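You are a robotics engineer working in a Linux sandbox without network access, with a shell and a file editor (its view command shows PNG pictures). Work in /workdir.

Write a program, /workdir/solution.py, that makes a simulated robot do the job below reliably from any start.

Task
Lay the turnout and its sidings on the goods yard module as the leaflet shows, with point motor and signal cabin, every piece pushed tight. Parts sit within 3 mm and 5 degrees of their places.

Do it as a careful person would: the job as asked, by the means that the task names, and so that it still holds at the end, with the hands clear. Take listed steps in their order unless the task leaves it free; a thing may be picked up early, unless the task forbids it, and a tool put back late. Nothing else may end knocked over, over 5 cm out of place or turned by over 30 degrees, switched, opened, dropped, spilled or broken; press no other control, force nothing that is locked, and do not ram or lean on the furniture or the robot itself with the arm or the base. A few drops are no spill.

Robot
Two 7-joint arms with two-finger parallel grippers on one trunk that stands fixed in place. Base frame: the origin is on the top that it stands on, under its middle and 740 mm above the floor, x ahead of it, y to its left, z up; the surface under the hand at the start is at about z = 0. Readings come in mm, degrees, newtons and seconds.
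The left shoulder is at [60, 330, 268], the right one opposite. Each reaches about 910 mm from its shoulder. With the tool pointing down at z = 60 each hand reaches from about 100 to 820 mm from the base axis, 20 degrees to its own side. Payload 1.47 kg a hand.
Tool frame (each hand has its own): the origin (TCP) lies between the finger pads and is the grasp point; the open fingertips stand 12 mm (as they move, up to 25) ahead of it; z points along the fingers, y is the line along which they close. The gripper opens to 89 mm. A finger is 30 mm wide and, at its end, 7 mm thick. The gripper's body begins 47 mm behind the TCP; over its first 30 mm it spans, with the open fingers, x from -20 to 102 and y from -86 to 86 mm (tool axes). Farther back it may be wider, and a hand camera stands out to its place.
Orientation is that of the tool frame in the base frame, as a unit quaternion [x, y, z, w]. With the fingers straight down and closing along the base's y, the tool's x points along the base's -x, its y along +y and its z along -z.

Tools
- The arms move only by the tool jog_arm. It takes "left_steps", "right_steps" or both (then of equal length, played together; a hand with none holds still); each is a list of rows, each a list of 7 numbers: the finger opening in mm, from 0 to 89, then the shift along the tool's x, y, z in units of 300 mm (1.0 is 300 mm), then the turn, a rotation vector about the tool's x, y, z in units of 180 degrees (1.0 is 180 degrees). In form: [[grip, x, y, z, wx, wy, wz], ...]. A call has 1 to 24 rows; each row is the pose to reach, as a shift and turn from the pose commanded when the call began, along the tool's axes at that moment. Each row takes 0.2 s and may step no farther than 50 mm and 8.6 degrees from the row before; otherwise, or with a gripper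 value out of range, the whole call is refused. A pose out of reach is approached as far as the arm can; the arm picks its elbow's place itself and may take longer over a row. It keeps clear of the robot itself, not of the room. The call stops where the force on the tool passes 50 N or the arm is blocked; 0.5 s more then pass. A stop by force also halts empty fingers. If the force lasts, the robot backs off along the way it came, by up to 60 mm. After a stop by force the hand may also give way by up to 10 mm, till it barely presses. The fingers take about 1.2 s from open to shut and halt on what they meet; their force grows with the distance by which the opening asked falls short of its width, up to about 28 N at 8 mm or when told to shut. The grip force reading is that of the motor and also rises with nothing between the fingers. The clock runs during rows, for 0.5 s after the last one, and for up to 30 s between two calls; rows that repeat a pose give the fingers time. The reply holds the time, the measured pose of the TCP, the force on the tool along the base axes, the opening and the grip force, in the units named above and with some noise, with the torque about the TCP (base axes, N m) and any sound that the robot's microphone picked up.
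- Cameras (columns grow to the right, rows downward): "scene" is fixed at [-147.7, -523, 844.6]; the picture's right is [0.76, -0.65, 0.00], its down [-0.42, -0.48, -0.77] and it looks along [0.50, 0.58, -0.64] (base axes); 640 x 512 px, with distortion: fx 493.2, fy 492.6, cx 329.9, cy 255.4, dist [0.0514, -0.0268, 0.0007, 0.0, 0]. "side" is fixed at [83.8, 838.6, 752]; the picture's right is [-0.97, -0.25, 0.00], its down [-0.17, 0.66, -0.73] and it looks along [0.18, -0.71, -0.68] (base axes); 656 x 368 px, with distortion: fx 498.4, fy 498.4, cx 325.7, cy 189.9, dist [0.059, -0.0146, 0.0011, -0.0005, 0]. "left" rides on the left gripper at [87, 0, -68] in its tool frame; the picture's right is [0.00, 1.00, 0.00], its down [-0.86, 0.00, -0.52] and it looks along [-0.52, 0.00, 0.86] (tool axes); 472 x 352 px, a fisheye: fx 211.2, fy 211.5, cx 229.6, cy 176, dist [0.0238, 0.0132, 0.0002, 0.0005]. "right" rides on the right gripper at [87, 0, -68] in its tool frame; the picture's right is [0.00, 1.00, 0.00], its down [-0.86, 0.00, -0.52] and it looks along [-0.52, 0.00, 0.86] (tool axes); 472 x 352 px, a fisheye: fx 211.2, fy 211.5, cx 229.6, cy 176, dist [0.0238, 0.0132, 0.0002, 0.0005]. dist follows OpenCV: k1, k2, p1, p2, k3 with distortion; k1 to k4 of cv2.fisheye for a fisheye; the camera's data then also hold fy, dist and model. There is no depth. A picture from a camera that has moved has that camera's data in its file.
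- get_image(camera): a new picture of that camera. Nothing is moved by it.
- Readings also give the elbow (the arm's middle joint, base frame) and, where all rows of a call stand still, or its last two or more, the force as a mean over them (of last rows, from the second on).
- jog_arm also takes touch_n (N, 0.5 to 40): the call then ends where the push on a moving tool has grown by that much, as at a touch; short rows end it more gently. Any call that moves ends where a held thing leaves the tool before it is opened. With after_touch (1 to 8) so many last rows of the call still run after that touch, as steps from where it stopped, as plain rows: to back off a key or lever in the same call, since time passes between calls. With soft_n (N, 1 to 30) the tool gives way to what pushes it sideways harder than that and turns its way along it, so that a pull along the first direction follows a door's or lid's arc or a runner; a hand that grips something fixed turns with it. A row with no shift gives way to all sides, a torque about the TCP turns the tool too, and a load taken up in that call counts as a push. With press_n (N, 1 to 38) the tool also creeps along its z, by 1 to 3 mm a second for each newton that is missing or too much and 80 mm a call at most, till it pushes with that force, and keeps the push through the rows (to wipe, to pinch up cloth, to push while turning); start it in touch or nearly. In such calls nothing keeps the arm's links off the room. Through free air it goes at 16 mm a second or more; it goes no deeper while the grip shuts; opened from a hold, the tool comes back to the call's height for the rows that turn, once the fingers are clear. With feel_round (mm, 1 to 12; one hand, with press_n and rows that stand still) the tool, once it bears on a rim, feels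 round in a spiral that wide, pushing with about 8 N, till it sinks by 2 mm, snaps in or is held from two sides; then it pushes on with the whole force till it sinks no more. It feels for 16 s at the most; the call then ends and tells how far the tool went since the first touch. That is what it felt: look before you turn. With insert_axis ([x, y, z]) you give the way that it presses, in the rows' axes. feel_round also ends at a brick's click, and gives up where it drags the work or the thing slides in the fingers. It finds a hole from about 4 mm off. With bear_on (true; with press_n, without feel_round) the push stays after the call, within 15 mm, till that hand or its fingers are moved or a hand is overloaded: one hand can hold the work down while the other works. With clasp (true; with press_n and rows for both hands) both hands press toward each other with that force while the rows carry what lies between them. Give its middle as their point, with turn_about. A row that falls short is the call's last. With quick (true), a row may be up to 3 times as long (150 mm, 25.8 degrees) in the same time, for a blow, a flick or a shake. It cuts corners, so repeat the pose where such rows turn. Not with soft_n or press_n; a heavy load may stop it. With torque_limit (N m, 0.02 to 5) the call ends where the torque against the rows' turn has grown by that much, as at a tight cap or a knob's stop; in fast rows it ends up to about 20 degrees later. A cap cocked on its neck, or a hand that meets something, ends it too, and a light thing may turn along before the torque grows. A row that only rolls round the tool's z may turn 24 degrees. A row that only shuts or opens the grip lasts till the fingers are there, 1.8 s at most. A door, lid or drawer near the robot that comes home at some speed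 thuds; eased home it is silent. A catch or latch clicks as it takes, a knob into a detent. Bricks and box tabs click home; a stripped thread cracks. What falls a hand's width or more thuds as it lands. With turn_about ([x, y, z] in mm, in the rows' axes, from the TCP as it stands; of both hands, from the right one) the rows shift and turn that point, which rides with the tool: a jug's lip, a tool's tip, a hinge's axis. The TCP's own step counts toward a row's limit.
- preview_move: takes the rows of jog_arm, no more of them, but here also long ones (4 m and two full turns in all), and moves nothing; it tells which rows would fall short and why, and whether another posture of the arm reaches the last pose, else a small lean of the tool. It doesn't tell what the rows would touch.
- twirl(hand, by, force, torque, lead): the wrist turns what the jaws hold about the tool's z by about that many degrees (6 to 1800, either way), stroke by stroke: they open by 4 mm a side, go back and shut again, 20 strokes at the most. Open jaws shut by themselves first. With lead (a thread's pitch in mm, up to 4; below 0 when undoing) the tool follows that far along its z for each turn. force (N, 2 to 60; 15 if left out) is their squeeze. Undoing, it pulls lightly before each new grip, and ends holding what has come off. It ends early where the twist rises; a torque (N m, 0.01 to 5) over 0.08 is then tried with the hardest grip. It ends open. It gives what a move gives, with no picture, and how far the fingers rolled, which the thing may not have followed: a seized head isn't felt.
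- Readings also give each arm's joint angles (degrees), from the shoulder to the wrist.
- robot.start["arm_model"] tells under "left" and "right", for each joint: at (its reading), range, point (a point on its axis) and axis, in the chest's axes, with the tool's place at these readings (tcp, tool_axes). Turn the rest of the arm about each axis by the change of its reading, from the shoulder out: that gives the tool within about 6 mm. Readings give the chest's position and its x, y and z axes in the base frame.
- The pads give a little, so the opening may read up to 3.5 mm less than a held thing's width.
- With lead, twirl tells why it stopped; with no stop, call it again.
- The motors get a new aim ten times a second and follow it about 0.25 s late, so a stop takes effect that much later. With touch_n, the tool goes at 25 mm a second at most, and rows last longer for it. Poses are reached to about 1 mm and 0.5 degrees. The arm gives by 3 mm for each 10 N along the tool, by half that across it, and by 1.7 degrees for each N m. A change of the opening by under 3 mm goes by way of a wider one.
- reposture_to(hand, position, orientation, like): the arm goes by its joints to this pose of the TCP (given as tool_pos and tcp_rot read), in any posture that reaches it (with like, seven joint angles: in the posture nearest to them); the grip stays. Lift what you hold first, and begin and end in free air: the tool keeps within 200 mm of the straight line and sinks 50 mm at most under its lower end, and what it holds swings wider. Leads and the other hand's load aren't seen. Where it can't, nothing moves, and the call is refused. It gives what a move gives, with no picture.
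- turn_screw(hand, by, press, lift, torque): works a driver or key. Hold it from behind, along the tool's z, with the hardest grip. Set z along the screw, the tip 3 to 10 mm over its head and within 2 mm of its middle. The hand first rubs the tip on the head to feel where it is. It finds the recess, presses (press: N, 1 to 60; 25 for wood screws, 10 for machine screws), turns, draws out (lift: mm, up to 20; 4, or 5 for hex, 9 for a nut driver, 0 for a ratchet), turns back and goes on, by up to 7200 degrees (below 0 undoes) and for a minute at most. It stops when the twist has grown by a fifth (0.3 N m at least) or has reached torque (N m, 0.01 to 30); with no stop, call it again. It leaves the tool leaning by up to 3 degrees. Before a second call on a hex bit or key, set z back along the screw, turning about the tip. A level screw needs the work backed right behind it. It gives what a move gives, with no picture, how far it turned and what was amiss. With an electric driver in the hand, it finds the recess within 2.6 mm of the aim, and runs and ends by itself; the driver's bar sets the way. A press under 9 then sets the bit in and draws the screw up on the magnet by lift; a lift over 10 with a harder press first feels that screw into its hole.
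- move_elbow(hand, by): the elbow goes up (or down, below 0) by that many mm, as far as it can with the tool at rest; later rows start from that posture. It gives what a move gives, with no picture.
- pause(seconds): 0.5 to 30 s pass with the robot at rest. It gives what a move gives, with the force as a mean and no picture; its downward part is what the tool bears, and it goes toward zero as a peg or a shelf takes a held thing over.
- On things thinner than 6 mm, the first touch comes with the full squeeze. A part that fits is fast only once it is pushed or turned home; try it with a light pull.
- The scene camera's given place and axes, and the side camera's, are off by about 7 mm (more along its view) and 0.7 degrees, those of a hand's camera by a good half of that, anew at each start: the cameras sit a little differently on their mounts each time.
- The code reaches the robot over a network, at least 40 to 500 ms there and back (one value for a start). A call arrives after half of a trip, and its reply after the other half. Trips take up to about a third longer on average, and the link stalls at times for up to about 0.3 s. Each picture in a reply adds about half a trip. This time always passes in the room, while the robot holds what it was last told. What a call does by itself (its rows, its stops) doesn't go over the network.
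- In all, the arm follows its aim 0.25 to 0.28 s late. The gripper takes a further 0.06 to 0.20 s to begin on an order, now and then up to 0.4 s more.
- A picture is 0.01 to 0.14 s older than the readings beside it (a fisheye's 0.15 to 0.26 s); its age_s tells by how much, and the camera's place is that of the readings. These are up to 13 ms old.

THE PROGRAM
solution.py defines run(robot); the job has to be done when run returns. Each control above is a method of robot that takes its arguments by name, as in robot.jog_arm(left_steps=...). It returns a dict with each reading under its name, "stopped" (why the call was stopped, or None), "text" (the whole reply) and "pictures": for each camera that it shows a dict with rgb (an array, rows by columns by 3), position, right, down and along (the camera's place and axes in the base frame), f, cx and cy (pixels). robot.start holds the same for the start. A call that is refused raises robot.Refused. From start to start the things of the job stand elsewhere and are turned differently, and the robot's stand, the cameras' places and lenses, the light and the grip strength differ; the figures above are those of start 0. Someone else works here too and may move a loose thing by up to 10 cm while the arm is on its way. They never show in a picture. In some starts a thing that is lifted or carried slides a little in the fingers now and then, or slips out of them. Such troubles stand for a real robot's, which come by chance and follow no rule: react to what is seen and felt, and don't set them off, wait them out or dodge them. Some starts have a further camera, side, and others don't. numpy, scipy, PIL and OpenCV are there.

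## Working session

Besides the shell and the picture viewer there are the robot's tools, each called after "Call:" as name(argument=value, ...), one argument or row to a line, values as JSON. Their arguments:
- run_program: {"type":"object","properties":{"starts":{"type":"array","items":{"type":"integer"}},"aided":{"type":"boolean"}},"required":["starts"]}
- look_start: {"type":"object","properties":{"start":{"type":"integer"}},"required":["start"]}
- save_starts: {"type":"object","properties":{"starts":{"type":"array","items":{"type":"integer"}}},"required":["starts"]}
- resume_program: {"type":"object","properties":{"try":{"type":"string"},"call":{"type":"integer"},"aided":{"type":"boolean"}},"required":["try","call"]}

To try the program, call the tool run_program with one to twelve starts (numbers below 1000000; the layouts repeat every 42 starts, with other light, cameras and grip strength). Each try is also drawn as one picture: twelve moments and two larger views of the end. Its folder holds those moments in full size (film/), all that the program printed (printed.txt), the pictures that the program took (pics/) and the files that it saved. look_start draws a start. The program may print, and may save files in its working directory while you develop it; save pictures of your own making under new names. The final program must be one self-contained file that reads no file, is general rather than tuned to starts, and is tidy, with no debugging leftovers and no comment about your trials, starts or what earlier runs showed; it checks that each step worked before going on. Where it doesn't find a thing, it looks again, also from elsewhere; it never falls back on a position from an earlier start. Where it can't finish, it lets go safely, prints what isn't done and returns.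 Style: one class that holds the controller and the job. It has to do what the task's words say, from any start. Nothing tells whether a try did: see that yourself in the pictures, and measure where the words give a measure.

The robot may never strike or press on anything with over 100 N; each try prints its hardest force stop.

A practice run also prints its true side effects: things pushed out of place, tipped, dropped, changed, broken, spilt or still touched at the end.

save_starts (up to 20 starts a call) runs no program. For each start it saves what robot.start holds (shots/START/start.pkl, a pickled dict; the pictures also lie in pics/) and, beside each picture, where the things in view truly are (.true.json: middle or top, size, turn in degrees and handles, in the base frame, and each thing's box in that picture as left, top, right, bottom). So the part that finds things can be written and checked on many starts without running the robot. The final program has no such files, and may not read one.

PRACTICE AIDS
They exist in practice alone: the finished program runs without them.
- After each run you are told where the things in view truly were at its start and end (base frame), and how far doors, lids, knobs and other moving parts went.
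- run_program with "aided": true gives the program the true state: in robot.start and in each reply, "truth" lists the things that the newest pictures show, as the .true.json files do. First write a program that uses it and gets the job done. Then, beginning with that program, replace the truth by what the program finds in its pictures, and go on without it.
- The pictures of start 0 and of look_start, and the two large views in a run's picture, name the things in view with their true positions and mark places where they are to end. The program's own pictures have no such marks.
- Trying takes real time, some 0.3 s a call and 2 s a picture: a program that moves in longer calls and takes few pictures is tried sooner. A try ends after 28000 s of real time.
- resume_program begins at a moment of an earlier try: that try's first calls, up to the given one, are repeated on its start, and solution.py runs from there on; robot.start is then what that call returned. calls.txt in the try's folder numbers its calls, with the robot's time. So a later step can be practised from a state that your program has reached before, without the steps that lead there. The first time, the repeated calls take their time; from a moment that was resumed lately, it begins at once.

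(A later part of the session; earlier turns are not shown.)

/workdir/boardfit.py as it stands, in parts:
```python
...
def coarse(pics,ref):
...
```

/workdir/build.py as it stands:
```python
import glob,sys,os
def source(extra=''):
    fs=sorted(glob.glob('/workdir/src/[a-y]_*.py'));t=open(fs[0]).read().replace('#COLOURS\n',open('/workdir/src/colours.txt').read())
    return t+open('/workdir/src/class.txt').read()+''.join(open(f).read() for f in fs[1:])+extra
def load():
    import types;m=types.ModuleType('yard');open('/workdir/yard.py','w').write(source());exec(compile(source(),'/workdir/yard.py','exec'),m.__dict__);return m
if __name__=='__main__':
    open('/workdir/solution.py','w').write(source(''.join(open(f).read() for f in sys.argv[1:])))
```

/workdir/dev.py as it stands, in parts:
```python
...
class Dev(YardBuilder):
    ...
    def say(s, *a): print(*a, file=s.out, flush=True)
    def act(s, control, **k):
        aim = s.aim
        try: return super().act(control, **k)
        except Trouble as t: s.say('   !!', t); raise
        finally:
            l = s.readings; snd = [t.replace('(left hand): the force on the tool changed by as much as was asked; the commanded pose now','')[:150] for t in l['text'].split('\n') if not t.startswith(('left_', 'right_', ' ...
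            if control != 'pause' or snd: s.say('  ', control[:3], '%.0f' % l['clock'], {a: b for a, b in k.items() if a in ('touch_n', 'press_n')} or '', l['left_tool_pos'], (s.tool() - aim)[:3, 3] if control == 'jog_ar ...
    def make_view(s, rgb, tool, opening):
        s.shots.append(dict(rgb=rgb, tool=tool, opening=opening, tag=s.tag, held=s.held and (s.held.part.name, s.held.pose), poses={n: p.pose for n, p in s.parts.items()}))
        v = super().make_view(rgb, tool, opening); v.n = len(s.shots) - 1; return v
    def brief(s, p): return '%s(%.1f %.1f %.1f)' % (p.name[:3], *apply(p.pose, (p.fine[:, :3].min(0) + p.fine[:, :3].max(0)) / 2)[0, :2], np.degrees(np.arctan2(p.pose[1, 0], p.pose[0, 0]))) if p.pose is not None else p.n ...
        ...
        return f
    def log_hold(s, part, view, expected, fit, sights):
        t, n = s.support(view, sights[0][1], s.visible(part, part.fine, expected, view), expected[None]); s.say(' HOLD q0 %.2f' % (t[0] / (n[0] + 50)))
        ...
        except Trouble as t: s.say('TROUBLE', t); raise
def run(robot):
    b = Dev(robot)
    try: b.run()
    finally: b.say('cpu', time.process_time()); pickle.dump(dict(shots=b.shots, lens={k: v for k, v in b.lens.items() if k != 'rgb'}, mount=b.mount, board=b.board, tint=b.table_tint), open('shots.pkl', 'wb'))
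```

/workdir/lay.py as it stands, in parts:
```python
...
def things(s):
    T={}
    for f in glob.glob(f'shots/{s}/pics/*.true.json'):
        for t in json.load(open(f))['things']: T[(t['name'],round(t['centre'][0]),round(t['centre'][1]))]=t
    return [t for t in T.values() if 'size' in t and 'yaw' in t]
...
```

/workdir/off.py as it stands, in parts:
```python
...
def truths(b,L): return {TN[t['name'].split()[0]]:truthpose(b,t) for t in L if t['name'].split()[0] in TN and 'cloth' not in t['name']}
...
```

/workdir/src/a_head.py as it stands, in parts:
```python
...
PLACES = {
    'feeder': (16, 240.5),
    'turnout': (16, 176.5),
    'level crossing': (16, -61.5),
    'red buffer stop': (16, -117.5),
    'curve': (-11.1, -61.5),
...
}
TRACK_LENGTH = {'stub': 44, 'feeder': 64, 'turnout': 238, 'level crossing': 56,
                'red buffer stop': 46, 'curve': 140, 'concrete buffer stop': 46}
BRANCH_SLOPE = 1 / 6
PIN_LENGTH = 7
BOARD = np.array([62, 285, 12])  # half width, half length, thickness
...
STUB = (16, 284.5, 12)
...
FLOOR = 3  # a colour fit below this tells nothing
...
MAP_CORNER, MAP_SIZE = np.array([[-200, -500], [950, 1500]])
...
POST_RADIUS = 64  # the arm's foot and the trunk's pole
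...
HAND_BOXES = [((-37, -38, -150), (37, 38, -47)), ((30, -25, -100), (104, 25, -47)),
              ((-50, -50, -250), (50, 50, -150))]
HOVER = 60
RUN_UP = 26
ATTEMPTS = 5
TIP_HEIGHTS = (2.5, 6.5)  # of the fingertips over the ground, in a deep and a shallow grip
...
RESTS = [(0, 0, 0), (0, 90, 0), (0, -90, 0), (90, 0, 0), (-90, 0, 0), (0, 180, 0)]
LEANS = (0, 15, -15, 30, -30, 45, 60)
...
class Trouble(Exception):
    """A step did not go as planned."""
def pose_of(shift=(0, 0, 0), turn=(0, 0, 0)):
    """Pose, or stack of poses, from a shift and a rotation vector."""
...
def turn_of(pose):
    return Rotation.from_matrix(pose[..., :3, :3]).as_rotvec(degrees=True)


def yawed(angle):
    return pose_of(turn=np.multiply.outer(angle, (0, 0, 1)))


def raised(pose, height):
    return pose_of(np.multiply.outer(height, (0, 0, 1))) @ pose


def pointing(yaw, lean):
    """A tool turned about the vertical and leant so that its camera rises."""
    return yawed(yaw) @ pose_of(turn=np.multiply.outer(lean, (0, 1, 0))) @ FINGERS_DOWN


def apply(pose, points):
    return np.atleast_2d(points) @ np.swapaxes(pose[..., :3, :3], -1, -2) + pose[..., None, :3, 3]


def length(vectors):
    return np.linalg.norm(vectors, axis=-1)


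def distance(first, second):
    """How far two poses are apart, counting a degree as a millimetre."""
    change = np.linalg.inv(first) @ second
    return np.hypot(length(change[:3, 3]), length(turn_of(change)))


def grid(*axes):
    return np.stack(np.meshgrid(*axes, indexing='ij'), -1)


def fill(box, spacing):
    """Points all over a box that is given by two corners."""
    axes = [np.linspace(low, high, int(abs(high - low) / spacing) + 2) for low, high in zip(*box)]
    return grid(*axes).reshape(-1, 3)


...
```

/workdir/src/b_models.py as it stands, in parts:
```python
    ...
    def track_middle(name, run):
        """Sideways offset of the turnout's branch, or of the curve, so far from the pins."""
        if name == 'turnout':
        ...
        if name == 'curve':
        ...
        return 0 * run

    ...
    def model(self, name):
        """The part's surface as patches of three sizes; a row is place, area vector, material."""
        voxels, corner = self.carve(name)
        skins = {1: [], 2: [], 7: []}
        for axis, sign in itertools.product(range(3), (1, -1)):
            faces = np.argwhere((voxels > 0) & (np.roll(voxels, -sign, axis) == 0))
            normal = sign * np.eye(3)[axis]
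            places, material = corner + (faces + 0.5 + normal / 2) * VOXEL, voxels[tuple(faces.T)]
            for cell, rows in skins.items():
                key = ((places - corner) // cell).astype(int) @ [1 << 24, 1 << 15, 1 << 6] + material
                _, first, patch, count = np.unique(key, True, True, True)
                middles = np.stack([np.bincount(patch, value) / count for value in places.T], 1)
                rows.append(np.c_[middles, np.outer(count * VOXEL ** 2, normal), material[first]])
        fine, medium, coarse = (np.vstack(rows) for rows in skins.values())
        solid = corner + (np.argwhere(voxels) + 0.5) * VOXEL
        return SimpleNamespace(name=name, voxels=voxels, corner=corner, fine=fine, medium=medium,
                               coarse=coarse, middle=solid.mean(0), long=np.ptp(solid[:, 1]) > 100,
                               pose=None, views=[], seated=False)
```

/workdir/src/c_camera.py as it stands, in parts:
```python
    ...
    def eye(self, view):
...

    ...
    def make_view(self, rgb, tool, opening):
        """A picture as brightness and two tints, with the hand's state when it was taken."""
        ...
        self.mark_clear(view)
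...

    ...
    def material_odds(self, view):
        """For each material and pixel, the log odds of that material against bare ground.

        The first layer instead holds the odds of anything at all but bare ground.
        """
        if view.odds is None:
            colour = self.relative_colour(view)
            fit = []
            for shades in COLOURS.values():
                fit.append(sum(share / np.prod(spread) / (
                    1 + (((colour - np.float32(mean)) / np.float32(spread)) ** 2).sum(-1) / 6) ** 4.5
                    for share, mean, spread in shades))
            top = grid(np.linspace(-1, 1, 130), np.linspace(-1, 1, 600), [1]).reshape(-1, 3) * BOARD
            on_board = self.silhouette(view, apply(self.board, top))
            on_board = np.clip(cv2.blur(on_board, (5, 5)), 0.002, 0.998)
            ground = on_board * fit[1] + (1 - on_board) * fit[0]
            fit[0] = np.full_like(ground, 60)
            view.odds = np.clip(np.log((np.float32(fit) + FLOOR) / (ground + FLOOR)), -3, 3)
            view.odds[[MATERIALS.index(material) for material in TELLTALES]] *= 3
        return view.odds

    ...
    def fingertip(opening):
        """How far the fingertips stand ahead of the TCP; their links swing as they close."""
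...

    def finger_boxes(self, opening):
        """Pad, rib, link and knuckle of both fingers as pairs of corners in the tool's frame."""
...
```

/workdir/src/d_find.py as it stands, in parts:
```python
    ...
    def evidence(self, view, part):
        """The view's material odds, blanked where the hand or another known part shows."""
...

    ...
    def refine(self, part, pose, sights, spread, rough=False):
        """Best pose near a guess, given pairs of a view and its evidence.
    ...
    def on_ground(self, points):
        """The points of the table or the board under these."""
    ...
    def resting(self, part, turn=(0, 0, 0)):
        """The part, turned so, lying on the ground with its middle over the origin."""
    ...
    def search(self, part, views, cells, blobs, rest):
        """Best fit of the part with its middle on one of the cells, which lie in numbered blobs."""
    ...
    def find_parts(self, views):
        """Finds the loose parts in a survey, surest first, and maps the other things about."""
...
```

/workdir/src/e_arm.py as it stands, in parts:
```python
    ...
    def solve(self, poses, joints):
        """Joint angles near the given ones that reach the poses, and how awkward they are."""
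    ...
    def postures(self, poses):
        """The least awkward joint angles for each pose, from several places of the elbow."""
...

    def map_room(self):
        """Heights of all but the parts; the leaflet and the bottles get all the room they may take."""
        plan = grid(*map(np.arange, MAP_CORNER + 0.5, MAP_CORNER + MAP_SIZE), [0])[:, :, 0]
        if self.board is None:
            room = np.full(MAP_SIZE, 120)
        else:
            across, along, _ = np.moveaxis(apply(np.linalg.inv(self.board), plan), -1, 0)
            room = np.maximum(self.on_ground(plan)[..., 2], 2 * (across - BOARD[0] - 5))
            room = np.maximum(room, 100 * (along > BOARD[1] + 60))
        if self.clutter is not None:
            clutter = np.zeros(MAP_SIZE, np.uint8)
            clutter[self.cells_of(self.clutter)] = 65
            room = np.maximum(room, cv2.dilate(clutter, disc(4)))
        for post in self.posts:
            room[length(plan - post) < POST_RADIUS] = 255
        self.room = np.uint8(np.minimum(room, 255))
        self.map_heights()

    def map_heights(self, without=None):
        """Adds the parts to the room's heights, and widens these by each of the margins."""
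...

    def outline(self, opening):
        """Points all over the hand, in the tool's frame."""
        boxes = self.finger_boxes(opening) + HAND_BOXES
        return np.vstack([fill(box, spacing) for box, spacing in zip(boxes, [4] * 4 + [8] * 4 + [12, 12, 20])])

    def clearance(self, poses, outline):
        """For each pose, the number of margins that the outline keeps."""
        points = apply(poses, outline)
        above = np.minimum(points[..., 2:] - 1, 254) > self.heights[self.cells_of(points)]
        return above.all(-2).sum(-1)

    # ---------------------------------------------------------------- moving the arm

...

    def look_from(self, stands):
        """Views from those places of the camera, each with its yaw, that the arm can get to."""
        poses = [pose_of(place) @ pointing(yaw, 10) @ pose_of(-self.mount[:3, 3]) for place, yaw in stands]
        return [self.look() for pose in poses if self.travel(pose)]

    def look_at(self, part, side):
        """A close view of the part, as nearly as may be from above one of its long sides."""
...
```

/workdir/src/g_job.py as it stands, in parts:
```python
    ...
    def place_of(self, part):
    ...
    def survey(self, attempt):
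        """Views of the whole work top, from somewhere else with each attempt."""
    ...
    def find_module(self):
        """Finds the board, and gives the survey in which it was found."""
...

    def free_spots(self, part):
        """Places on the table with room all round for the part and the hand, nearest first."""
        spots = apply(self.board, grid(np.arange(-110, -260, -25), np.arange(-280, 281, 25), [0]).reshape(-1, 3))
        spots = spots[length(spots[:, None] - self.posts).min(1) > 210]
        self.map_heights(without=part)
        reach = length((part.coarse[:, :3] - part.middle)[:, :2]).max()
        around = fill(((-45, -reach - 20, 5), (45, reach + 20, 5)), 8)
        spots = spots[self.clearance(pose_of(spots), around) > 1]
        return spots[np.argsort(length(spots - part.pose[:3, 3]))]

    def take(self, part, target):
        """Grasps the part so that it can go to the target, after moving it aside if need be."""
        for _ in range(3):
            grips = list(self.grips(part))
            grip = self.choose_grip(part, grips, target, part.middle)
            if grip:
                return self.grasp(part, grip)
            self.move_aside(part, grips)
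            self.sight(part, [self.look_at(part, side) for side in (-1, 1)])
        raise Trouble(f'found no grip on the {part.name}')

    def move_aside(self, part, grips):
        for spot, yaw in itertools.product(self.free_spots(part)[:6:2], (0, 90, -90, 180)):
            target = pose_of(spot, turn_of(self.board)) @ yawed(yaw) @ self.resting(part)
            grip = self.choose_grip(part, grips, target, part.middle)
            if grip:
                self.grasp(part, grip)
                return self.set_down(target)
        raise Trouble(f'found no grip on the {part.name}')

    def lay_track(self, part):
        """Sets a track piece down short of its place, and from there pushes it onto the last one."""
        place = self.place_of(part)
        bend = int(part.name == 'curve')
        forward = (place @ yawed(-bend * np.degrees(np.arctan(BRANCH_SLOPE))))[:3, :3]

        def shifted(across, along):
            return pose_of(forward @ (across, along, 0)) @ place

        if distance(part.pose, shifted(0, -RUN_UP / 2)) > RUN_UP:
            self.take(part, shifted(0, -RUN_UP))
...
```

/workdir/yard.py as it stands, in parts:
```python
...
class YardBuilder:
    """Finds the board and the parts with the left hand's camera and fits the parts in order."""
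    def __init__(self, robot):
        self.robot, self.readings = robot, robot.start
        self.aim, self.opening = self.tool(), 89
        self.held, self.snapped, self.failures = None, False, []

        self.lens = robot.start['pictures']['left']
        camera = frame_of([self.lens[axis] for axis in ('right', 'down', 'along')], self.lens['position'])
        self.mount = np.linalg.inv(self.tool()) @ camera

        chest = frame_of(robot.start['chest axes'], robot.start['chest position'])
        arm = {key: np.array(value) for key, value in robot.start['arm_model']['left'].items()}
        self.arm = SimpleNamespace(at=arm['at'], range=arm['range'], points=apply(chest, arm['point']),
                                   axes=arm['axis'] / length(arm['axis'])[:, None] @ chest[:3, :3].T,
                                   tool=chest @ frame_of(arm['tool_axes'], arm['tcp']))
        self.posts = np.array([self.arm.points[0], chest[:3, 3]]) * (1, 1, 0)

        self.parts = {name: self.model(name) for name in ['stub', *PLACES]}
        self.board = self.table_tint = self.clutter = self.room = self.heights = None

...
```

```bash
cd /workdir; python - <<'E'
f='/workdir/src/c_camera.py';t=open(f).read()
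t=t.replace("""            view.odds = np.clip(np.log((np.float32(fit) + FLOOR) / (ground + FLOOR)), -3, 3)
""","""            view.odds = np.log((np.float32(fit) + FLOOR) / np.float32(ground + FLOOR)).clip(-3, 3)
""");open(f,'w').write(t)
f='/workdir/src/e_arm.py';t=open(f).read()
a=t.index("    def map_room");z=t.index("        if self.clutter is not None:")
t=t[:a]+'''    def map_room(self):
        """Heights of all but the parts; leaflet and bottles get all the room they may take."""
        x, y = np.ix_(*map(np.arange, MAP_CORNER + 0.5, MAP_CORNER + MAP_SIZE))
        if self.board is None:
            room = np.full(MAP_SIZE, 120)
        else:
            across, along = (a * x + b * y + c for a, b, _, c in np.linalg.inv(self.board)[:2])
            room = BOARD[2] * ((abs(across) < BOARD[0]) & (abs(along) < BOARD[1]))
            room = np.maximum(room, 2 * (across - BOARD[0] - 5))
            room = np.maximum(room, 100 * (along > BOARD[1] + 60))
'''+t[z:]
t=t.replace("room[length(plan - post) < POST_RADIUS]","room[np.hypot(x - post[0], y - post[1]) < POST_RADIUS]")
a=t.index("    def outline(");z=t.index("    def clearance(")
t=t[:a]+'''    def outline(self, opening, load=None):
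        """Points all over the hand, and over the part in a grip, in the tool's frame."""
        boxes = self.finger_boxes(opening) + HAND_BOXES
        points = [fill(box, step) for box, step in zip(boxes, [4] * 4 + [8] * 4 + [12, 12, 20])]
        if load:
            points.append(apply(np.linalg.inv(load.pose), load.part.medium[::3, :3]))
        return np.vstack(points)

'''+t[z:]
a=t.index("    # ---------------------------------------------------------------- moving the arm");z=t.index("    def look_from(")
t=t[:a]+'''    def routes(self, start, joints, goal, outline):
        """Safe ways up from the start and over to the goal, lowest first."""
        floors = np.arange(25, 300, 15)
        ups, overs = (raised(pose, np.maximum(floors - apply(pose, outline)[:, 2].min(), 0))
                      for pose in (start, goal))
        firsts, first_costs = self.solve(ups, joints)
        lasts, last_costs = self.solve(overs, self.postures(goal[None])[0])
        needed = max(self.clearance(np.array([ups[-1], overs[-1]]), outline).min(), 1)
        for index in np.flatnonzero(np.isfinite(last_costs)):
            if np.isfinite(first_costs[index]) or ups[index, 2, 3] == start[2, 3]:
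                path = self.forward(np.linspace(firsts[index], lasts[index], 60))[0]
                if self.clearance(raised(path, -12), outline).min() >= needed:
                    yield SimpleNamespace(up=ups[index], over=overs[index], joints=lasts[index],
                                          floor=floors[index])

    # ---------------------------------------------------------------- moving the arm

    def tool(self):
        turn = Rotation.from_quat(self.readings['left_tcp_rot']).as_rotvec(degrees=True)
        return pose_of(self.readings['left_tool_pos'], turn)

    def listen(self, reply):
        """Counts the joints that were heard to snap shut or to pop open."""
        sounds = ' '.join(line for line in reply['text'].splitlines() if line.startswith('heard'))
        self.snaps += sounds.count('snap')
        self.pops += sounds.count('pop')
        return reply

    def act(self, control, **arguments):
        """Calls one of the robot's controls, and tells whether that call ran to its end."""
        try:
            self.readings = self.listen(getattr(self.robot, control)(**arguments))
        except self.robot.Refused:
            return False
        if self.held and self.readings['left_opening'] < self.held.opening - 3:
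            part, self.held, self.aim = self.held.part, None, self.tool()
            raise Trouble(f'the {part.name} slipped out of the fingers')
        return not self.readings['stopped']

    def arrive(self, pose):
        """Takes a pose as the commanded one if the tool is there, and tells whether it is."""
        there = distance(self.tool(), pose) <= 3
        self.aim = pose if there else self.tool()
        return there

    def move(self, pose, step=30, **options):
        """Goes to a pose in a straight line, and tells whether it got there."""
        change = np.linalg.inv(self.aim) @ pose
        shift, turn = change[:3, 3], turn_of(change)
        if length(shift) + length(turn) < 0.05:
            return True
        count = min(int(max(length(shift) / step, length(turn) / 4)) + 1, 24)
        rows = np.outer(np.arange(1, count + 1) / count, [*shift / 300, *turn / 180]).tolist()
        if self.act('jog_arm', left_steps=[[self.opening, *row] for row in rows], **options):
            return self.arrive(pose)
        share = (np.linalg.inv(self.aim) @ self.tool())[:3, 3] @ shift / (shift @ shift + 1e-9)
        self.arrive(self.aim @ pose_of(share * shift, share * turn))
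        return distance(self.tool(), pose) <= 2

    def set_fingers(self, opening):
        self.opening = float(np.clip(opening, 0, 89))
        self.act('jog_arm', left_steps=[[self.opening, 0, 0, 0, 0, 0, 0]])

    def reposture(self, hand, pose, joints):
        return self.act('reposture_to', hand=hand, position=pose[:3, 3].tolist(),
                        orientation=Rotation.from_matrix(pose[:3, :3]).as_quat().tolist(),
                        like=list(map(float, joints)))

    def travel(self, goal):
        """Goes up, over and down to a pose as low as is safe, and tells whether it got there."""
        outline = self.outline(self.readings['left_opening'], self.held)
        routes = self.routes(self.aim, self.readings['left_joint angles'], goal, outline)
        for route in itertools.islice(routes, 0, 7, 3):
            if not self.move(route.up):
                return False
            if self.reposture('left', route.over, route.joints):
                return self.arrive(route.over) and self.move(goal)
            if not self.arrive(route.up):
                return False
        return False

    def look(self):
        self.act('pause', seconds=0.5)
        picture = self.listen(self.robot.get_image(camera='left'))['pictures']['left']
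        return self.make_view(picture['rgb'], self.tool(), self.readings['left_opening'])

'''+t[z:]
open(f,'w').write(t)
f='/workdir/src/class.txt';t=open(f).read()
t=t.replace("self.held, self.snapped, self.failures = None, False, []","self.held, self.failures = None, []\n        self.snaps = self.pops = 0");open(f,'w').write(t)
f='/workdir/src/b_models.py';t=open(f).read()
t=t.replace("pose=None, views=[], seated=False)","pose=None, views=[], snapped=False, seated=False)");open(f,'w').write(t)
E
cat > src/f_hold.py <<'E'

    # ---------------------------------------------------------------- holding the parts

    def grip_at(self, part, tips, lean, shallow):
        """The grip with the fingertips at this pose in the part's frame, or None if it is poor."""
        points = apply(np.linalg.inv(tips), part.medium[:, :3])
        x, y, z = points.T
        between = y[(abs(x) < 17) & (z < 1)]
        if len(between) == 0 or np.ptp(between) > 78 or ((z < -62) & (x > -45) & (x < 112)).any():
            return None
        on_pads = (abs(x) < 14) & (z < -1) & (z > -36)
        sides = [points[on_pads & (abs(y - edge) < 0.8)] for edge in (between.min(), between.max())]
        if min(map(len, sides)) < 2:
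            return None
        centres = np.array([side.mean(0) for side in sides])
        contact = min(length(np.ptp(side, axis=0)) for side in sides)
        if contact < 11 or abs(centres[0, 0] - centres[1, 0]) > contact / 2:
            return None
        width = np.ptp(between)
        pose = tips @ pose_of((0, between.min() + width / 2, -self.fingertip(width)))
        return SimpleNamespace(part=part, pose=pose, width=width,
                               centre=apply(tips, centres.mean(0))[0],
                               weakness=30 / contact + abs(lean) / 40 + 0.7 * shallow)

    def grips_along(self, part, stations, floors):
        """Grips at frames on the ground under the part, with each lean and height of the tips."""
        grips = []
        for station, lean, floor in itertools.product(stations, LEANS, floors):
            tips = raised(station @ pointing(0, lean), floor + 15 * abs(np.sin(np.radians(lean))))
            grips.append(self.grip_at(part, np.linalg.inv(part.pose) @ tips, lean, floor > min(floors)))
        return [grip for grip in grips if grip]

    def carrying_grips(self, part):
        """Ways to hold the part as it lies."""
        points, middle = apply(part.pose, part.medium[:, :3]), apply(part.pose, part.middle)[0]
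        x, y, _ = min(part.pose[:3, :3].T, key=lambda axis: abs(axis[2]))
        step, bends = (8, np.linspace(0, BRANCH_SLOPE, 3)) if part.long else (4, [0])
        stations = []
        for quarter, bend in itertools.product(range(4), bends):
            heading = yawed(np.degrees(np.arctan2(y, x) - bend) + 90 * quarter)
            run = (points - middle) @ heading[:3, 0]
            stations += [pose_of((*middle[:2], points[:, 2].min())) @ heading @ pose_of((along, 0, 0))
                         for along in step * np.arange(run.min() // step, run.max() // step + 2)]
        floors = {max(height, np.ptp(points[:, 2]) - 28) for height in TIP_HEIGHTS}
        return self.grips_along(part, stations, floors)

    def pushing_grips(self, part):
        """Grips that lie square across a track piece."""
        stations = []
        for run in range(16, 48 if part.name == 'turnout' else TRACK_LENGTH[part.name] - 8, 8):
            before, middle, after = self.track_middle(part.name, run + np.array([-1, 0, 1]))
            heading = np.degrees(np.arctan((after - before) / 2)) if part.name == 'curve' else 0
            stations += [part.pose @ pose_of((middle, -run, 0), (0, 0, heading + turn))
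                         for turn in (-90, 90)]
        return self.grips_along(part, stations, TIP_HEIGHTS)

    def choose_grip(self, grips, target, spot):
        """The best grip that suits its part here and at the target, near a spot on it; or None."""
        options = []
        for grip in grips:
            poses = np.array([grip.part.pose, target]) @ grip.pose
            room = self.clearance(poses, self.outline(grip.width + 5)).min()
            if room:
                failed = sum(distance(pose, other) < 15 for pose in poses for other in self.failures)
                off = length((grip.centre - spot)[:2]) / (25 if grip.part.long else 6)
                options.append(SimpleNamespace(
                    **vars(grip), target=target, gap=grip.width + (5, 6, 9, 14)[room - 1],
                    poses=np.concatenate([poses, raised(poses, [HOVER, 22])]),
                    cost=grip.weakness + (3, 1, 0.2, 0)[room - 1] + off + 2 * failed))
        options = sorted(options, key=lambda grip: grip.cost)[:200]
        if not options:
            return None
        joints, awkward = self.postures(np.concatenate([grip.poses for grip in options]))
        for grip, rows, costs in zip(options, joints.reshape(-1, 4, 7), awkward.reshape(-1, 4)):
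            grip.joints = rows[0]
            grip.cost += costs.sum() / 2 + abs(rows[0] - rows[1]).max() / 200
        best = SimpleNamespace(cost=np.inf)
        for grip in sorted(options, key=lambda grip: grip.cost):
            if grip.cost < best.cost and distance(grip.part.pose, target) > 2 * RUN_UP:
                outline = self.outline(grip.width, grip)
                route = next(self.routes(grip.poses[0], grip.joints, grip.poses[3], outline), None)
                grip.cost += max(route.floor - 55, 0) / 30 if route else np.inf
            best = min(best, grip, key=lambda grip: grip.cost)
        return best if best.cost < np.inf else None

    def grasp(self, grip):
        """Takes hold of a part after a last look at it."""
        part = grip.part
        self.map_heights()
        self.failures.append(part.pose @ grip.pose)
        if not self.travel(raised(part.pose @ grip.pose, HOVER)):
            raise Trouble(f'found no way to the {part.name}')
        self.set_fingers(grip.gap)
        view, before, earlier = self.look(), part.pose, part.views
        self.sight(part, [view])
        if earlier and distance(before, part.pose) < 4:
            self.sight(part, earlier + [view])
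        pose = part.pose @ grip.pose
        self.move(raised(pose, 40))
        if not self.move(pose, step=3, touch_n=4):
            raise Trouble(f'the fingers did not get down to the {part.name}')
        self.set_fingers(grip.width - 10)
        if abs(self.readings['left_opening'] - grip.width + 1) > 4:
            raise Trouble(f'the fingers did not close on the {part.name} as expected')
        self.failures.pop()
        miss = np.linalg.inv(pose) @ self.tool()
        grip.pose = grip.pose @ pose_of(miss[:3, 3] * (1, 0, 1), turn_of(miss) * (0, 1, 0))
        self.held, grip.opening = grip, self.readings['left_opening']
        self.map_heights(without=part)

    def release(self, target):
        """Opens the fingers and lifts them clear of the part, which then rests at the target."""
        grip, self.held = self.held, None
        miss = self.tool()[:3, 3] - (target @ grip.pose)[:3, 3]
        grip.part.pose, grip.part.views = pose_of(miss * (1, 1, 0)) @ target, []
        self.set_fingers(grip.gap)
        self.move(raised(self.aim, HOVER))
        self.map_heights()

    def bring_over(self, target):
        """Carries the held part to a little above the target."""
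        pose = target @ self.held.pose
        if not self.travel(raised(pose, 22)):
            self.failures.append(pose)
            raise Trouble(f'found no way to carry the {self.held.part.name}')

    def set_down(self, target):
        self.bring_over(target)
        self.move(raised(target @ self.held.pose, -4), step=1.2, touch_n=3)
        self.release(target)

    def let_go(self):
        """Lowers whatever is in the fingers till it touches, opens them and lifts the hand."""
        self.held = None
        self.act('pause', seconds=1)
        if self.readings['left_opening'] > self.opening + 3:
            lowest = apply(self.aim, self.outline(self.readings['left_opening']))[:, 2].min()
            self.move(raised(self.aim, -lowest), step=2, touch_n=3)
        self.set_fingers(self.readings['left_opening'] + 5)
        self.move(raised(self.aim, np.clip(130 - self.aim[2, 3], 0, HOVER)))
E
cat >> src/d_find.py <<'E'

    def sight(self, part, views, flips=(0,)):
        """Brings the part's pose up to date from close views; it has to be about where it was."""
        sights = [(view, self.evidence(view, part)) for view in views]
        centre = pose_of(apply(part.pose, part.middle)[0])
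        guesses = centre @ yawed(np.array(flips)) @ np.linalg.inv(centre) @ part.pose
        fit = max((self.refine(part, guess, sights, (3, 3, 0, 0, 0, 3)) for guess in guesses),
                  key=lambda fit: fit.score)
        if fit.quality < 0.8:
            raise Trouble(f'the {part.name} is not where it was')
        part.pose, part.views = fit.pose, views

    def find_rest(self, part, views):
        """Tells from close views on which of its sides the part lies."""
        sights = [(view, self.evidence(view, part)) for view in views]
        steps = np.arange(-12, 13, 4)
        cells = apply(part.pose, part.middle) + grid(steps, steps, [0]).reshape(-1, 3)
        cells, scores = self.on_ground(cells), []
        for rest in RESTS:
            rough = self.search(part, views, cells, np.zeros(len(cells)), self.resting(part, rest))
            scores.append(self.refine(part, rough.pose, sights, (3, 3, 0, 0, 0, 3)))
        scores[0].score *= 1.03
        part.pose = max(scores, key=lambda fit: fit.score).pose
E
python - <<'E'
f='/workdir/src/g_job.py';t=open(f).read()
a=t.index("    def free_spots")
t=t[:a]+'''    def free_spots(self, part):
        """Places on the table with room all round for the part and the hand, nearest first."""
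        spots = grid(np.arange(-110, -260, -25), np.arange(-280, 281, 25), [0]).reshape(-1, 3)
        spots = apply(self.board, spots)
        spots = spots[length(spots[:, None] - self.posts).min(1) > 210]
        reach = length((part.coarse[:, :3] - part.middle)[:, :2]).max()
        around = fill(((-45, -reach - 20, 5), (45, reach + 20, 5)), 8)
        spots = spots[self.clearance(pose_of(spots), around) > 1]
        return spots[np.argsort(length(spots - part.pose[:3, 3]))]

    def detour(self, part, grips):
        """The best grip for moving the part to a free spot, upright if that can be done."""
        spots = self.free_spots(part)
        for rest in RESTS[:3]:
            targets = [pose_of(spot, (0, 0, yaw)) @ self.resting(part, rest)
                       for spot in spots[:len(spots) // 2 + 1:len(spots) // 4 + 1]
                       for yaw in ((0, 180) if part.long else range(0, 360, 90))]
            options = [self.choose_grip(grips, target, part.middle) for target in targets]
            if any(options):
                return min(filter(None, options), key=lambda grip: grip.cost)
        return None

    def take(self, part, target):
        """Grasps the part so that it can go to the target, after moving it aside if need be."""
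        for moves in range(4):
            self.map_heights(without=part)
            grips = self.carrying_grips(part)
            grip = self.choose_grip(grips, target, part.middle)
            aside = None
            if not grip or grip.cost > 6 and not moves:
                aside = self.detour(part, grips)
            if grip and (not aside or grip.cost < aside.cost + 2):
                return self.grasp(grip)
            if not aside:
                break
            self.grasp(aside)
            self.set_down(aside.target)
            self.examine(part, unsure=True)
        raise Trouble(f'found no grip on the {part.name}')

    def push_home(self, part):
        """Slides a track piece that lies short of its place onto the one before it."""
        place, snaps = self.place_of(part), self.snaps
        slope = BRANCH_SLOPE if part.name == 'curve' else 0
        forward = (place @ yawed(-np.degrees(np.arctan(slope))))[:3, :3]

        def shifted(across, along):
            return pose_of(forward @ (across, along, 0)) @ place @ self.held.pose

        def offset():
            return (self.tool() - shifted(0, 0))[:3, 3] @ forward

        self.map_heights(without=part)
        grip = self.choose_grip(self.pushing_grips(part), place, np.array([0, -24, 0]))
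        if not grip:
            raise Trouble(f'found no grip for pushing the {part.name}')
        self.grasp(grip)
        for across in (0, 1.5, -1.5, 3, -3):
            if self.snaps == snaps and offset()[1] < 3.5 - PIN_LENGTH:
                self.move(shifted(across, -PIN_LENGTH - 4), step=4, touch_n=10)
                self.move(shifted(across, 12), step=1, touch_n=10)
        if offset()[1] > 3.5 - PIN_LENGTH:
            if abs(offset()[0]) > 1:
                self.move(shifted(0, offset()[1] + 0.7), step=1)
            if self.snaps == snaps:
                self.move(shifted(0, offset()[1] + 10), step=0.5, touch_n=15)
        self.release(place)
        return self.snaps > snaps

    def lay_track(self, part):
        """Sets a track piece down short of its place, and pushes it home from there."""
        slope = BRANCH_SLOPE if part.name == 'curve' else 0
        run_up = self.place_of(part) @ pose_of((-slope * RUN_UP, -RUN_UP, 0))
        miss = np.linalg.inv(run_up) @ part.pose
        (across, along, _), turn = miss[:3, 3], length(turn_of(miss))
        if abs(across - slope * along) > 6 or not -20 < along < RUN_UP + 4 or turn > 8:
            self.take(part, run_up)
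            self.set_down(run_up)
        return self.push_home(part)

    def peg_down(self, part):
        """Presses the point motor or the signal cabin onto its pegs, or sets it down beside them."""
        place = self.place_of(part)
        self.take(part, place)
        self.bring_over(place)
        snaps, pose = self.snaps, place @ self.held.pose
        self.move(raised(pose, 9), step=4, touch_n=3)
        self.move(raised(pose, -7), step=1, touch_n=10)
        if self.snaps == snaps:
            self.act('jog_arm', left_steps=[[self.opening, 0, 0, 0, 0, 0, 0]] * 2, press_n=15,
                     feel_round=4, insert_axis=(-self.aim[2, :3]).tolist())
            self.aim = self.tool()
        if self.snaps == snaps:
            self.set_down(place @ pose_of((0, -55, 0)))
            return False
        self.release(place)
        return True

    def examine(self, part, unsure):
        """Looks at the part from both sides, to tell just how it lies."""
        views = [self.look_at(part, side) for side in (-1, 1)]
        if unsure:
            self.find_rest(part, views)
        self.sight(part, views, flips=(0, 180))

    def offset_of(self, part):
        """How far the part's middle is from its place, across and along the board, and its turn."""
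        miss = np.linalg.inv(self.place_of(part)) @ part.pose
        return np.abs([*(apply(miss, part.middle)[0] - part.middle)[:2], length(turn_of(miss))])

    def fit(self, part, unsure):
        """Does one step of the leaflet, and checks it by ear and by eye."""
        self.examine(part, unsure or part.pose[2, 2] < 0.9)
        part.snapped |= self.lay_track(part) if part.name in TRACK_LENGTH else self.peg_down(part)
        self.sight(part, [self.look()])
        if not part.snapped or (self.offset_of(part) > (3, 6, 4)).any():
            raise Trouble(f'the {part.name} did not snap into its place')
        part.pose, part.seated = self.place_of(part), True

    def persist(self, part):
        """Fits the part; after any trouble it lets go, looks anew and tries again."""
        for attempt in range(ATTEMPTS):
            try:
                if attempt:
                    self.let_go()
                    self.find_parts(self.survey(attempt))
                if part.pose is None:
                    raise Trouble(f'the {part.name} was not found')
                return self.fit(part, unsure=attempt > 0)
            except Trouble as trouble:
                print(f'Looking again: {trouble}.')
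        raise Trouble(f'the {part.name} could not be fitted')

    def close_joints(self):
        """Pushes the laid track home piece by piece, till each joint that popped is shut again."""
        for part in self.parts.values():
            if self.pops and part.snapped and part.name in TRACK_LENGTH:
                try:
                    self.sight(part, [self.look_at(part, -1)])
                    shut = self.push_home(part)
                    self.pops -= shut
                except Trouble as trouble:
                    print(f'Passing on: {trouble}.')
                    self.let_go()
                part.pose = self.place_of(part)

    def inspect(self, tolerance):
        """Looks at both ends of the track and at the pegged parts, and unseats what is off."""
        for part in map(self.parts.get, LAST_CHECKS):
            try:
                self.examine(part, unsure=False)
                across = tolerance if part.name in TRACK_LENGTH else 3
                part.seated = (self.offset_of(part) < (across, 3, 5)).all()
            except Trouble:
                part.seated = False

    def build(self):
        """Takes the leaflet's steps in order, and goes over them till all is right."""
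        self.reposture('right', pose_of((220, -330, 440)) @ pointing(180, 0), (0, -45, 0, 130, 0, 85, 0))
        self.find_parts(self.find_module())
        for tolerance in (1.8, 2.4, 3):
            for part in self.parts.values():
                if not part.seated:
                    self.persist(part)
                    self.close_joints()
            self.inspect(tolerance)
            if all(part.seated for part in self.parts.values()):
                return

    def run(self):
        try:
            self.build()
        except Trouble as trouble:
            print(f'Giving up: {trouble}.')
        self.let_go()
        missing = [name for name in PLACES if not self.parts[name].seated]
        missing += ['a joint that popped open'] * self.pops
        print(f'Not done: {", ".join(missing)}.' if missing else 'The goods yard is laid.')
'''
open(f,'w').write(t)
f='/workdir/src/a_head.py';t=open(f).read()
t=t.replace("TRACK_LENGTH = {","LAST_CHECKS = ['red buffer stop', 'concrete buffer stop', 'point motor', 'signal cabin']\nTRACK_LENGTH = {",1);open(f,'w').write(t)
E
cat > t4.py <<'E'
# offline planning on the true layouts
from off import *
from lay import things
import types,sys
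def offline(s):
    st=pickle.load(open(f'shots/{s}/start.pkl','rb'));r=types.SimpleNamespace(start=st)
    b=YardBuilder(r);L=things(s);T=truths(b,L)
    oil=[t['centre'] for t in L if t['name'].startswith('oil')]
    if oil: bx,by=(390 if oil[0][0]<415 else 440),oil[0][1]-84-285+0
    else:
        ab=[t['centre'] for t in L if 'footing' in t['name']];bx,by=440,max(a[1] for a in ab)+381
    b.board=pose_of((bx,by,0));b.parts['stub'].pose=b.board@pose_of(STUB)
    for n in PLACES: b.parts[n].pose=T[n]
    b.map_room();return b
def d(g):
    if not g: return 'NONE'
    P=g.part.pose@g.pose;return 'L%d w%.0f+%.0f c%.1f'%(np.degrees(np.arccos(-P[2,2].clip(-1,1)))*np.sign(P[2,0]+1e-9)+.1,g.width,g.gap-g.width,g.cost)
if __name__=='__main__':
  for s in map(int,sys.argv[1:]):
    b=offline(s);out=[];t=time.time()
    for n in PLACES:
        p=b.parts[n];pl=b.place_of(p);tg=pl@pose_of((-RUN_UP/6*(n=='curve'),-RUN_UP,0)) if n in TRACK_LENGTH else pl
        b.map_heights(p);G=b.carrying_grips(p);g=b.choose_grip(G,tg,p.middle)
        if not g or g.cost>4.5:
            o=n[:3]+' '+d(g)
            if not g or g.cost>6: o+=' aside '+d(b.detour(p,G))
            out.append(o)
        if n in TRACK_LENGTH:
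            p.pose=tg;g=b.choose_grip(b.pushing_grips(p),pl,np.array([0,-24,0]))
            if not g or s==0 or g.cost>6: out.append(n[:3]+' push '+d(g)+(' s%.0f'%g.centre[1] if g else ''))
        p.pose=pl
    print(s,'%.0fs'%(time.time()-t),' | '.join(out),flush=True)
E
export OMP_NUM_THREADS=1; timeout 560 python t4.py 0 1 2 3 4 5 > /tmp/a & timeout 560 python t4.py 22 23 24 25 26 27; wait; cat /tmp/a
```

```text
22 42s tur L0 w23+9 c7.8 aside L0 w23+9 c8.0 | poi NONE aside L-29 w14+9 c6.1
23 43s fee L45 w22+9 c5.0 | poi NONE aside L-29 w42+14 c2.8
24 30s 
25 43s poi NONE aside L-29 w42+14 c2.8
26 35s 
27 49s tur L15 w23+9 c6.6 aside L15 w23+9 c6.4 | poi L30 w42+5 c15.1 aside L15 w42+14 c2.4
0 67s fee push L0 w22+9 c1.4 s-25 | tur L0 w49+6 c7.4 aside L0 w49+6 c7.3 | tur push L0 w23+9 c1.4 s-25 | lev push L0 w22+9 c1.4 s-25 | red push L0 w22+9 c1.3 s-24 | cur L0 w22+5 c4.9 | cur push L0 w23+9 c5.2 s-119 | con push L0 w22+9 c1.3 s-24 | poi L0 w42+9 c5.5 | sig L-29 w28+9 c4.8
1 39s tur L15 w36+6 c5.0 | poi L15 w42+6 c8.5 aside L-14 w42+14 c2.2
2 32s fee L45 w22+14 c4.5 | tur L-14 w23+6 c7.6 aside NONE
3 35s con L-29 w22+6 c4.6
4 35s 
5 32s con L45 w22+14 c4.7
```

```bash
cd /workdir; python - <<'E'
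f='/workdir/dev.py';t=open(f).read()
a=t.index("    def log_hold");z=t.index("def run(robot)")
t=t[:a]+'''    def grasp(s, g):
        part = g.part; P = part.pose @ g.pose; s.say('GRASP', s.brief(part), 'yaw %.0f' % np.degrees(np.arctan2(-P[0, 1], P[1, 1])), 'lean %.0f' % np.degrees(np.arctan2(P[2, 0], -P[2, 2])), 'w%.1f o%.1f cost%.1f' % (g.width, g.gap, g.cost), g.centre, 'to', g.target[:2, 3])
        super().grasp(g)
    def find_rest(s, part, views):
        super().find_rest(part, views); s.say('REST', part.pose[2, :3])
    def fit(s, part, unsure):
        s.tag = part.name; s.say('==', part.name)
        try: super().fit(part, unsure)
        except Trouble as t: s.say('TROUBLE', t); raise
    def inspect(s, tol):
        s.tag = 'inspect'; s.say('== inspect'); super().inspect(tol); s.say('OFFSETS', *[s.offset_of(s.parts[n]) for n in LAST_CHECKS])
def resumed(robot, s):
    now = robot.start; robot.start = pickle.load(open(f'/workdir/shots/{s}/start.pkl', 'rb'))
    b = Dev(robot); b.readings = now; b.aim = b.tool(); return b
def dump(b):
    import resource
    b.say('cpu', time.process_time(), resource.getrusage(0).ru_maxrss // 1000)
    pickle.dump(dict(shots=b.shots, lens={k: v for k, v in b.lens.items() if k != 'rgb'}, mount=b.mount, board=b.board, tint=b.table_tint), open('shots.pkl', 'wb'))
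def run(robot):
    b = Dev(robot)
    try: b.run()
    finally: dump(b)
'''
t=t.replace("""        aim = s.aim
        try: return super().act(control, **k)
""","""        aim = s.aim.copy()
        if control == 'jog_arm': r = k['left_steps'][-1]; aim = aim @ pose_of(np.array(r[1:4]) * 300, np.array(r[4:]) * 180)
        old = s.readings
        try:
            ok = super().act(control, **k)
            if s.readings is old: s.say('   !! refused', control)
            return ok
""").replace("held=s.held and (s.held.part.name, s.held.pose)","held=s.held and (s.held.part.name, s.held.pose)")
open(f,'w').write(t)
E
cat > sm.sh <<'E'
#!/bin/bash
# one line per try: sounds, troubles, number of pushes
for f in runs/$1_*/log.txt; do echo $(dirname $f | sed 's/.*start//'): $(grep -E "^==|heard|TROUBLE|touch_n': 1[05]|press_n|refused|OFFSETS|^cpu|REST|out of reach" $f | sed -E "s/^== (...).*/|\1/; s/^TROUBLE (the )?(.{0,28}).*/T(\2)/; s/^ +(...) .*heard: ([a-z, ]+).*/\2/; s/.*press_n.*/FEEL/; s/.*touch_n': 15.*/P15/; s/.*touch_n.*stopped in.*/x/; s/.*out of reach.*/REACH/; /touch_n/d; s/ +!! refused.*/REF/; s/^cpu ([0-9]+)[.0-9]*/cpu \1/; s/snap/s/" | tr '\n' ' ' | sed 's/ \+/ /g; s/\[ /[/g'); done
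E
chmod +x sm.sh; python build.py dev.py; python -c "import ast;ast.parse(open('solution.py').read())"
```

```text
(no output)
```

Call:
run_program(
  starts=[10,15,22,23],
)

```text
start 10: the program ran to its end; ended at 549 s after 317 calls; force stops 0; side effects: none; picture: runs/023_start10/film.png
truly, at the start (base frame, mm): feeder track section middle [206.0, 334.0, 10.0], turned 1.0 degrees; turnout section middle [269.0, 280.0, 9.0], turned 0.0 degrees; level crossing section middle [214.0, 99.0, 9.0], turned 28.0 degrees; red buffer stop middle [158.0, -15.0, 13.0], turned -32.0 degrees; curved track section middle [275.0, -26.0, 9.0], turned 13.0 degrees; concrete buffer stop middle [305.0, -162.0, 14.0], turned -23.0 degrees; point motor middle [306.0, 99.0, 9.0], turned 75.0 degrees; signal cabin middle [168.0, 192.0, 23.0], turned -172.0 degrees; oil bottle middle [387.0, 486.0, 36.0], turned -90.0 degrees; swab tube middle [387.0, 541.0, 43.0], turned -90.0 degrees; rail cleaner bottle middle [387.0, 602.0, 48.0], turned -90.0 degrees; goods yard leaflet middle [564.0, 181.0, 133.0], turned -88.0 degrees; grey cleaning caddy middle [137.0, 565.0, 12.0], turned -90.0 degrees; pier footing middle [315.0, -263.0, 11.0], turned -91.0 degrees; red polishing cloth middle [428.0, 770.0, 21.0]
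truly, at the end (base frame, mm): feeder track section middle [406.0, 329.0, 22.0], turned 0.0 degrees; turnout section middle [392.0, 178.0, 21.0], turned 0.0 degrees; level crossing section middle [406.0, 31.0, 21.0], turned 0.0 degrees; red buffer stop middle [406.0, -20.0, 25.0], turned 0.0 degrees; curved track section middle [370.0, -11.0, 21.0], turned 0.0 degrees; concrete buffer stop middle [361.0, -104.0, 26.0], turned 0.0 degrees; point motor middle [433.0, 278.0, 21.0], turned -90.0 degrees; signal cabin middle [358.0, 323.0, 35.0], turned -90.0 degrees; oil bottle middle [387.0, 486.0, 36.0], turned -90.0 degrees; swab tube middle [387.0, 541.0, 43.0], turned -90.0 degrees; rail cleaner bottle middle [387.0, 602.0, 48.0], turned -90.0 degrees; goods yard leaflet middle [564.0, 181.0, 133.0], turned -88.0 degrees; grey cleaning caddy middle [137.0, 565.0, 12.0], turned -90.0 degrees; red polishing cloth middle [428.0, 770.0, 21.0]; stone abutment middle [200.0, -264.0, 31.0], turned 94.0 degrees; girder span middle [247.0, -315.0, 8.0], turned -92.0 degrees
The goods yard is laid.

start 15: the program ran to its end; ended at 641 s after 370 calls; force stops 0; side effects: none; picture: runs/023_start15/film.png
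truly, at the start (base frame, mm): feeder track section middle [135.0, 497.0, 10.0], turned 39.0 degrees; turnout section middle [321.0, 489.0, 9.0], turned 8.0 degrees; level crossing section middle [205.0, 342.0, 9.0], turned 8.0 degrees; red buffer stop middle [248.0, 190.0, 13.0], turned -17.0 degrees; curved track section middle [316.0, 228.0, 9.0], turned 0.0 degrees; concrete buffer stop middle [274.0, 108.0, 14.0], turned 9.0 degrees; point motor middle [147.0, 261.0, 9.0], turned -173.0 degrees; signal cabin middle [217.0, 443.0, 23.0], turned 47.0 degrees; pier footing middle [365.0, -12.0, 11.0], turned -91.0 degrees; pier footing middle [365.0, -74.0, 11.0], turned -91.0 degrees; grey cleaning caddy middle [187.0, 815.0, 12.0], turned -90.0 degrees; stone abutment middle [250.0, -14.0, 31.0], turned 94.0 degrees; girder span middle [297.0, -65.0, 8.0], turned -92.0 degrees; pier footing middle [365.0, -136.0, 11.0], turned -93.0 degrees; pier cap middle [365.0, -199.0, 9.0], turned -87.0 degrees; girder span middle [297.0, -193.0, 8.0], turned -92.0 degrees
truly, at the end (base frame, mm): feeder track section middle [456.0, 579.0, 22.0], turned 0.0 degrees; turnout section middle [442.0, 428.0, 21.0], turned 0.0 degrees; level crossing section middle [456.0, 281.0, 21.0], turned 0.0 degrees; red buffer stop middle [456.0, 230.0, 25.0], turned 0.0 degrees; curved track section middle [420.0, 239.0, 21.0], turned 0.0 degrees; concrete buffer stop middle [411.0, 146.0, 26.0], turned 0.0 degrees; point motor middle [482.0, 528.0, 21.0], turned -90.0 degrees; signal cabin middle [408.0, 573.0, 35.0], turned -90.0 degrees; oil bottle middle [437.0, 736.0, 36.0], turned -90.0 degrees; swab tube middle [437.0, 791.0, 43.0], turned -90.0 degrees; rail cleaner bottle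 middle [437.0, 852.0, 48.0], turned -90.0 degrees; goods yard leaflet middle [649.0, 401.0, 133.0], turned -96.0 degrees; grey cleaning caddy middle [187.0, 815.0, 12.0], turned -90.0 degrees; red polishing cloth middle [477.0, 1021.0, 21.0]; track deck middle [242.0, -257.0, 8.0], turned -90.0 degrees; girder span middle [297.0, -321.0, 8.0], turned -92.0 degrees
Looking again: the curve slipped out of the fingers.
The goods yard is laid.

start 22: the program ran to its end; ended at 689 s after 393 calls; force stops 0; side effects: none; picture: runs/023_start22/film.png
truly, at the start (base frame, mm): feeder track section middle [208.0, 248.0, 10.0], turned -22.0 degrees; turnout section middle [294.0, 225.0, 9.0], turned 4.0 degrees; level crossing section middle [197.0, 136.0, 9.0], turned 6.0 degrees; red buffer stop middle [121.0, 100.0, 13.0], turned 35.0 degrees; curved track section middle [272.0, -4.0, 9.0], turned 9.0 degrees; concrete buffer stop middle [274.0, -133.0, 14.0], turned 21.0 degrees; point motor middle [102.0, 230.0, 9.0], turned 105.0 degrees; signal cabin middle [120.0, -36.0, 23.0], turned 55.0 degrees; goods yard leaflet middle [577.0, 110.0, 133.0], turned -89.0 degrees; swab tube middle [387.0, 541.0, 43.0], turned -90.0 degrees; oil bottle middle [387.0, 486.0, 36.0], turned -90.0 degrees; rail cleaner bottle middle [387.0, 602.0, 48.0], turned -90.0 degrees; red polishing cloth middle [428.0, 770.0, 21.0]; pier footing middle [315.0, -263.0, 11.0], turned -91.0 degrees; grey cleaning caddy middle [137.0, 565.0, 12.0], turned -90.0 degrees
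truly, at the end (base frame, mm): feeder track section middle [406.0, 329.0, 22.0], turned 0.0 degrees; turnout section middle [392.0, 178.0, 21.0], turned 0.0 degrees; level crossing section middle [406.0, 31.0, 21.0], turned 0.0 degrees; red buffer stop middle [406.0, -20.0, 25.0], turned 0.0 degrees; curved track section middle [370.0, -11.0, 21.0], turned 0.0 degrees; concrete buffer stop middle [362.0, -104.0, 26.0], turned 0.0 degrees; point motor middle [433.0, 278.0, 21.0], turned -90.0 degrees; signal cabin middle [358.0, 323.0, 35.0], turned -90.0 degrees; oil bottle middle [387.0, 486.0, 36.0], turned -90.0 degrees; swab tube middle [387.0, 541.0, 43.0], turned -90.0 degrees; rail cleaner bottle middle [387.0, 602.0, 48.0], turned -90.0 degrees; grey cleaning caddy middle [137.0, 565.0, 12.0], turned -90.0 degrees; goods yard leaflet middle [577.0, 110.0, 133.0], turned -89.0 degrees; red polishing cloth middle [428.0, 770.0, 21.0]; stone abutment middle [200.0, -264.0, 31.0], turned 94.0 degrees; girder span middle [247.0, -315.0, 8.0], turned -92.0 degrees
Looking again: found no way to the point motor.
Looking again: found no way to the signal cabin.
The goods yard is laid.

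start 23: the program ran to its end; ended at 389 s after 174 calls; force stops 0; side effects: none; picture: runs/023_start23/film.png
truly, at the start (base frame, mm): feeder track section middle [164.0, 341.0, 10.0], turned 26.0 degrees; turnout section middle [328.0, 287.0, 9.0], turned 10.0 degrees; level crossing section middle [244.0, 171.0, 9.0], turned 2.0 degrees; red buffer stop middle [249.0, -19.0, 13.0], turned 15.0 degrees; curved track section middle [339.0, 48.0, 9.0], turned -10.0 degrees; concrete buffer stop middle [316.0, -82.0, 14.0], turned -33.0 degrees; point motor middle [192.0, 240.0, 9.0], turned 177.0 degrees; signal cabin middle [183.0, 39.0, 23.0], turned 104.0 degrees; oil bottle middle [437.0, 536.0, 36.0], turned -90.0 degrees; swab tube middle [437.0, 591.0, 43.0], turned -90.0 degrees; rail cleaner bottle middle [437.0, 652.0, 48.0], turned -90.0 degrees; goods yard leaflet middle [642.0, 64.0, 133.0], turned -83.0 degrees; grey cleaning caddy middle [187.0, 615.0, 12.0], turned -90.0 degrees; pier footing middle [365.0, -212.0, 11.0], turned -91.0 degrees; stone abutment middle [250.0, -214.0, 31.0], turned 94.0 degrees; red polishing cloth middle [478.0, 821.0, 21.0]
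truly, at the end (base frame, mm): feeder track section middle [164.0, 341.0, 10.0], turned 26.0 degrees; turnout section middle [328.0, 287.0, 9.0], turned 10.0 degrees; level crossing section middle [244.0, 171.0, 9.0], turned 2.0 degrees; red buffer stop middle [249.0, -19.0, 13.0], turned 15.0 degrees; curved track section middle [339.0, 48.0, 9.0], turned -10.0 degrees; concrete buffer stop middle [316.0, -82.0, 14.0], turned -33.0 degrees; point motor middle [192.0, 240.0, 9.0], turned 177.0 degrees; signal cabin middle [183.0, 39.0, 23.0], turned 104.0 degrees; oil bottle middle [437.0, 536.0, 36.0], turned -90.0 degrees; swab tube middle [437.0, 591.0, 43.0], turned -90.0 degrees; grey cleaning caddy middle [187.0, 615.0, 12.0], turned -90.0 degrees; rail cleaner bottle middle [437.0, 652.0, 48.0], turned -90.0 degrees; stone abutment middle [250.0, -214.0, 31.0], turned 94.0 degrees; goods yard leaflet middle [642.0, 64.0, 133.0], turned -83.0 degrees; girder span middle [297.0, -393.0, 8.0], turned -92.0 degrees; girder span middle [297.0, -265.0, 8.0], turned -92.0 degrees
Looking again: found no way to the feeder.
Looking again: found no way to the feeder.
Looking again: found no way to the feeder.
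Looking again: found no way to the feeder.
Looking again: found no way to the feeder.
Giving up: the feeder could not be fitted.
Not done: feeder, turnout, level crossing, red buffer stop, curve, concrete buffer stop, point motor, signal cabin.
```

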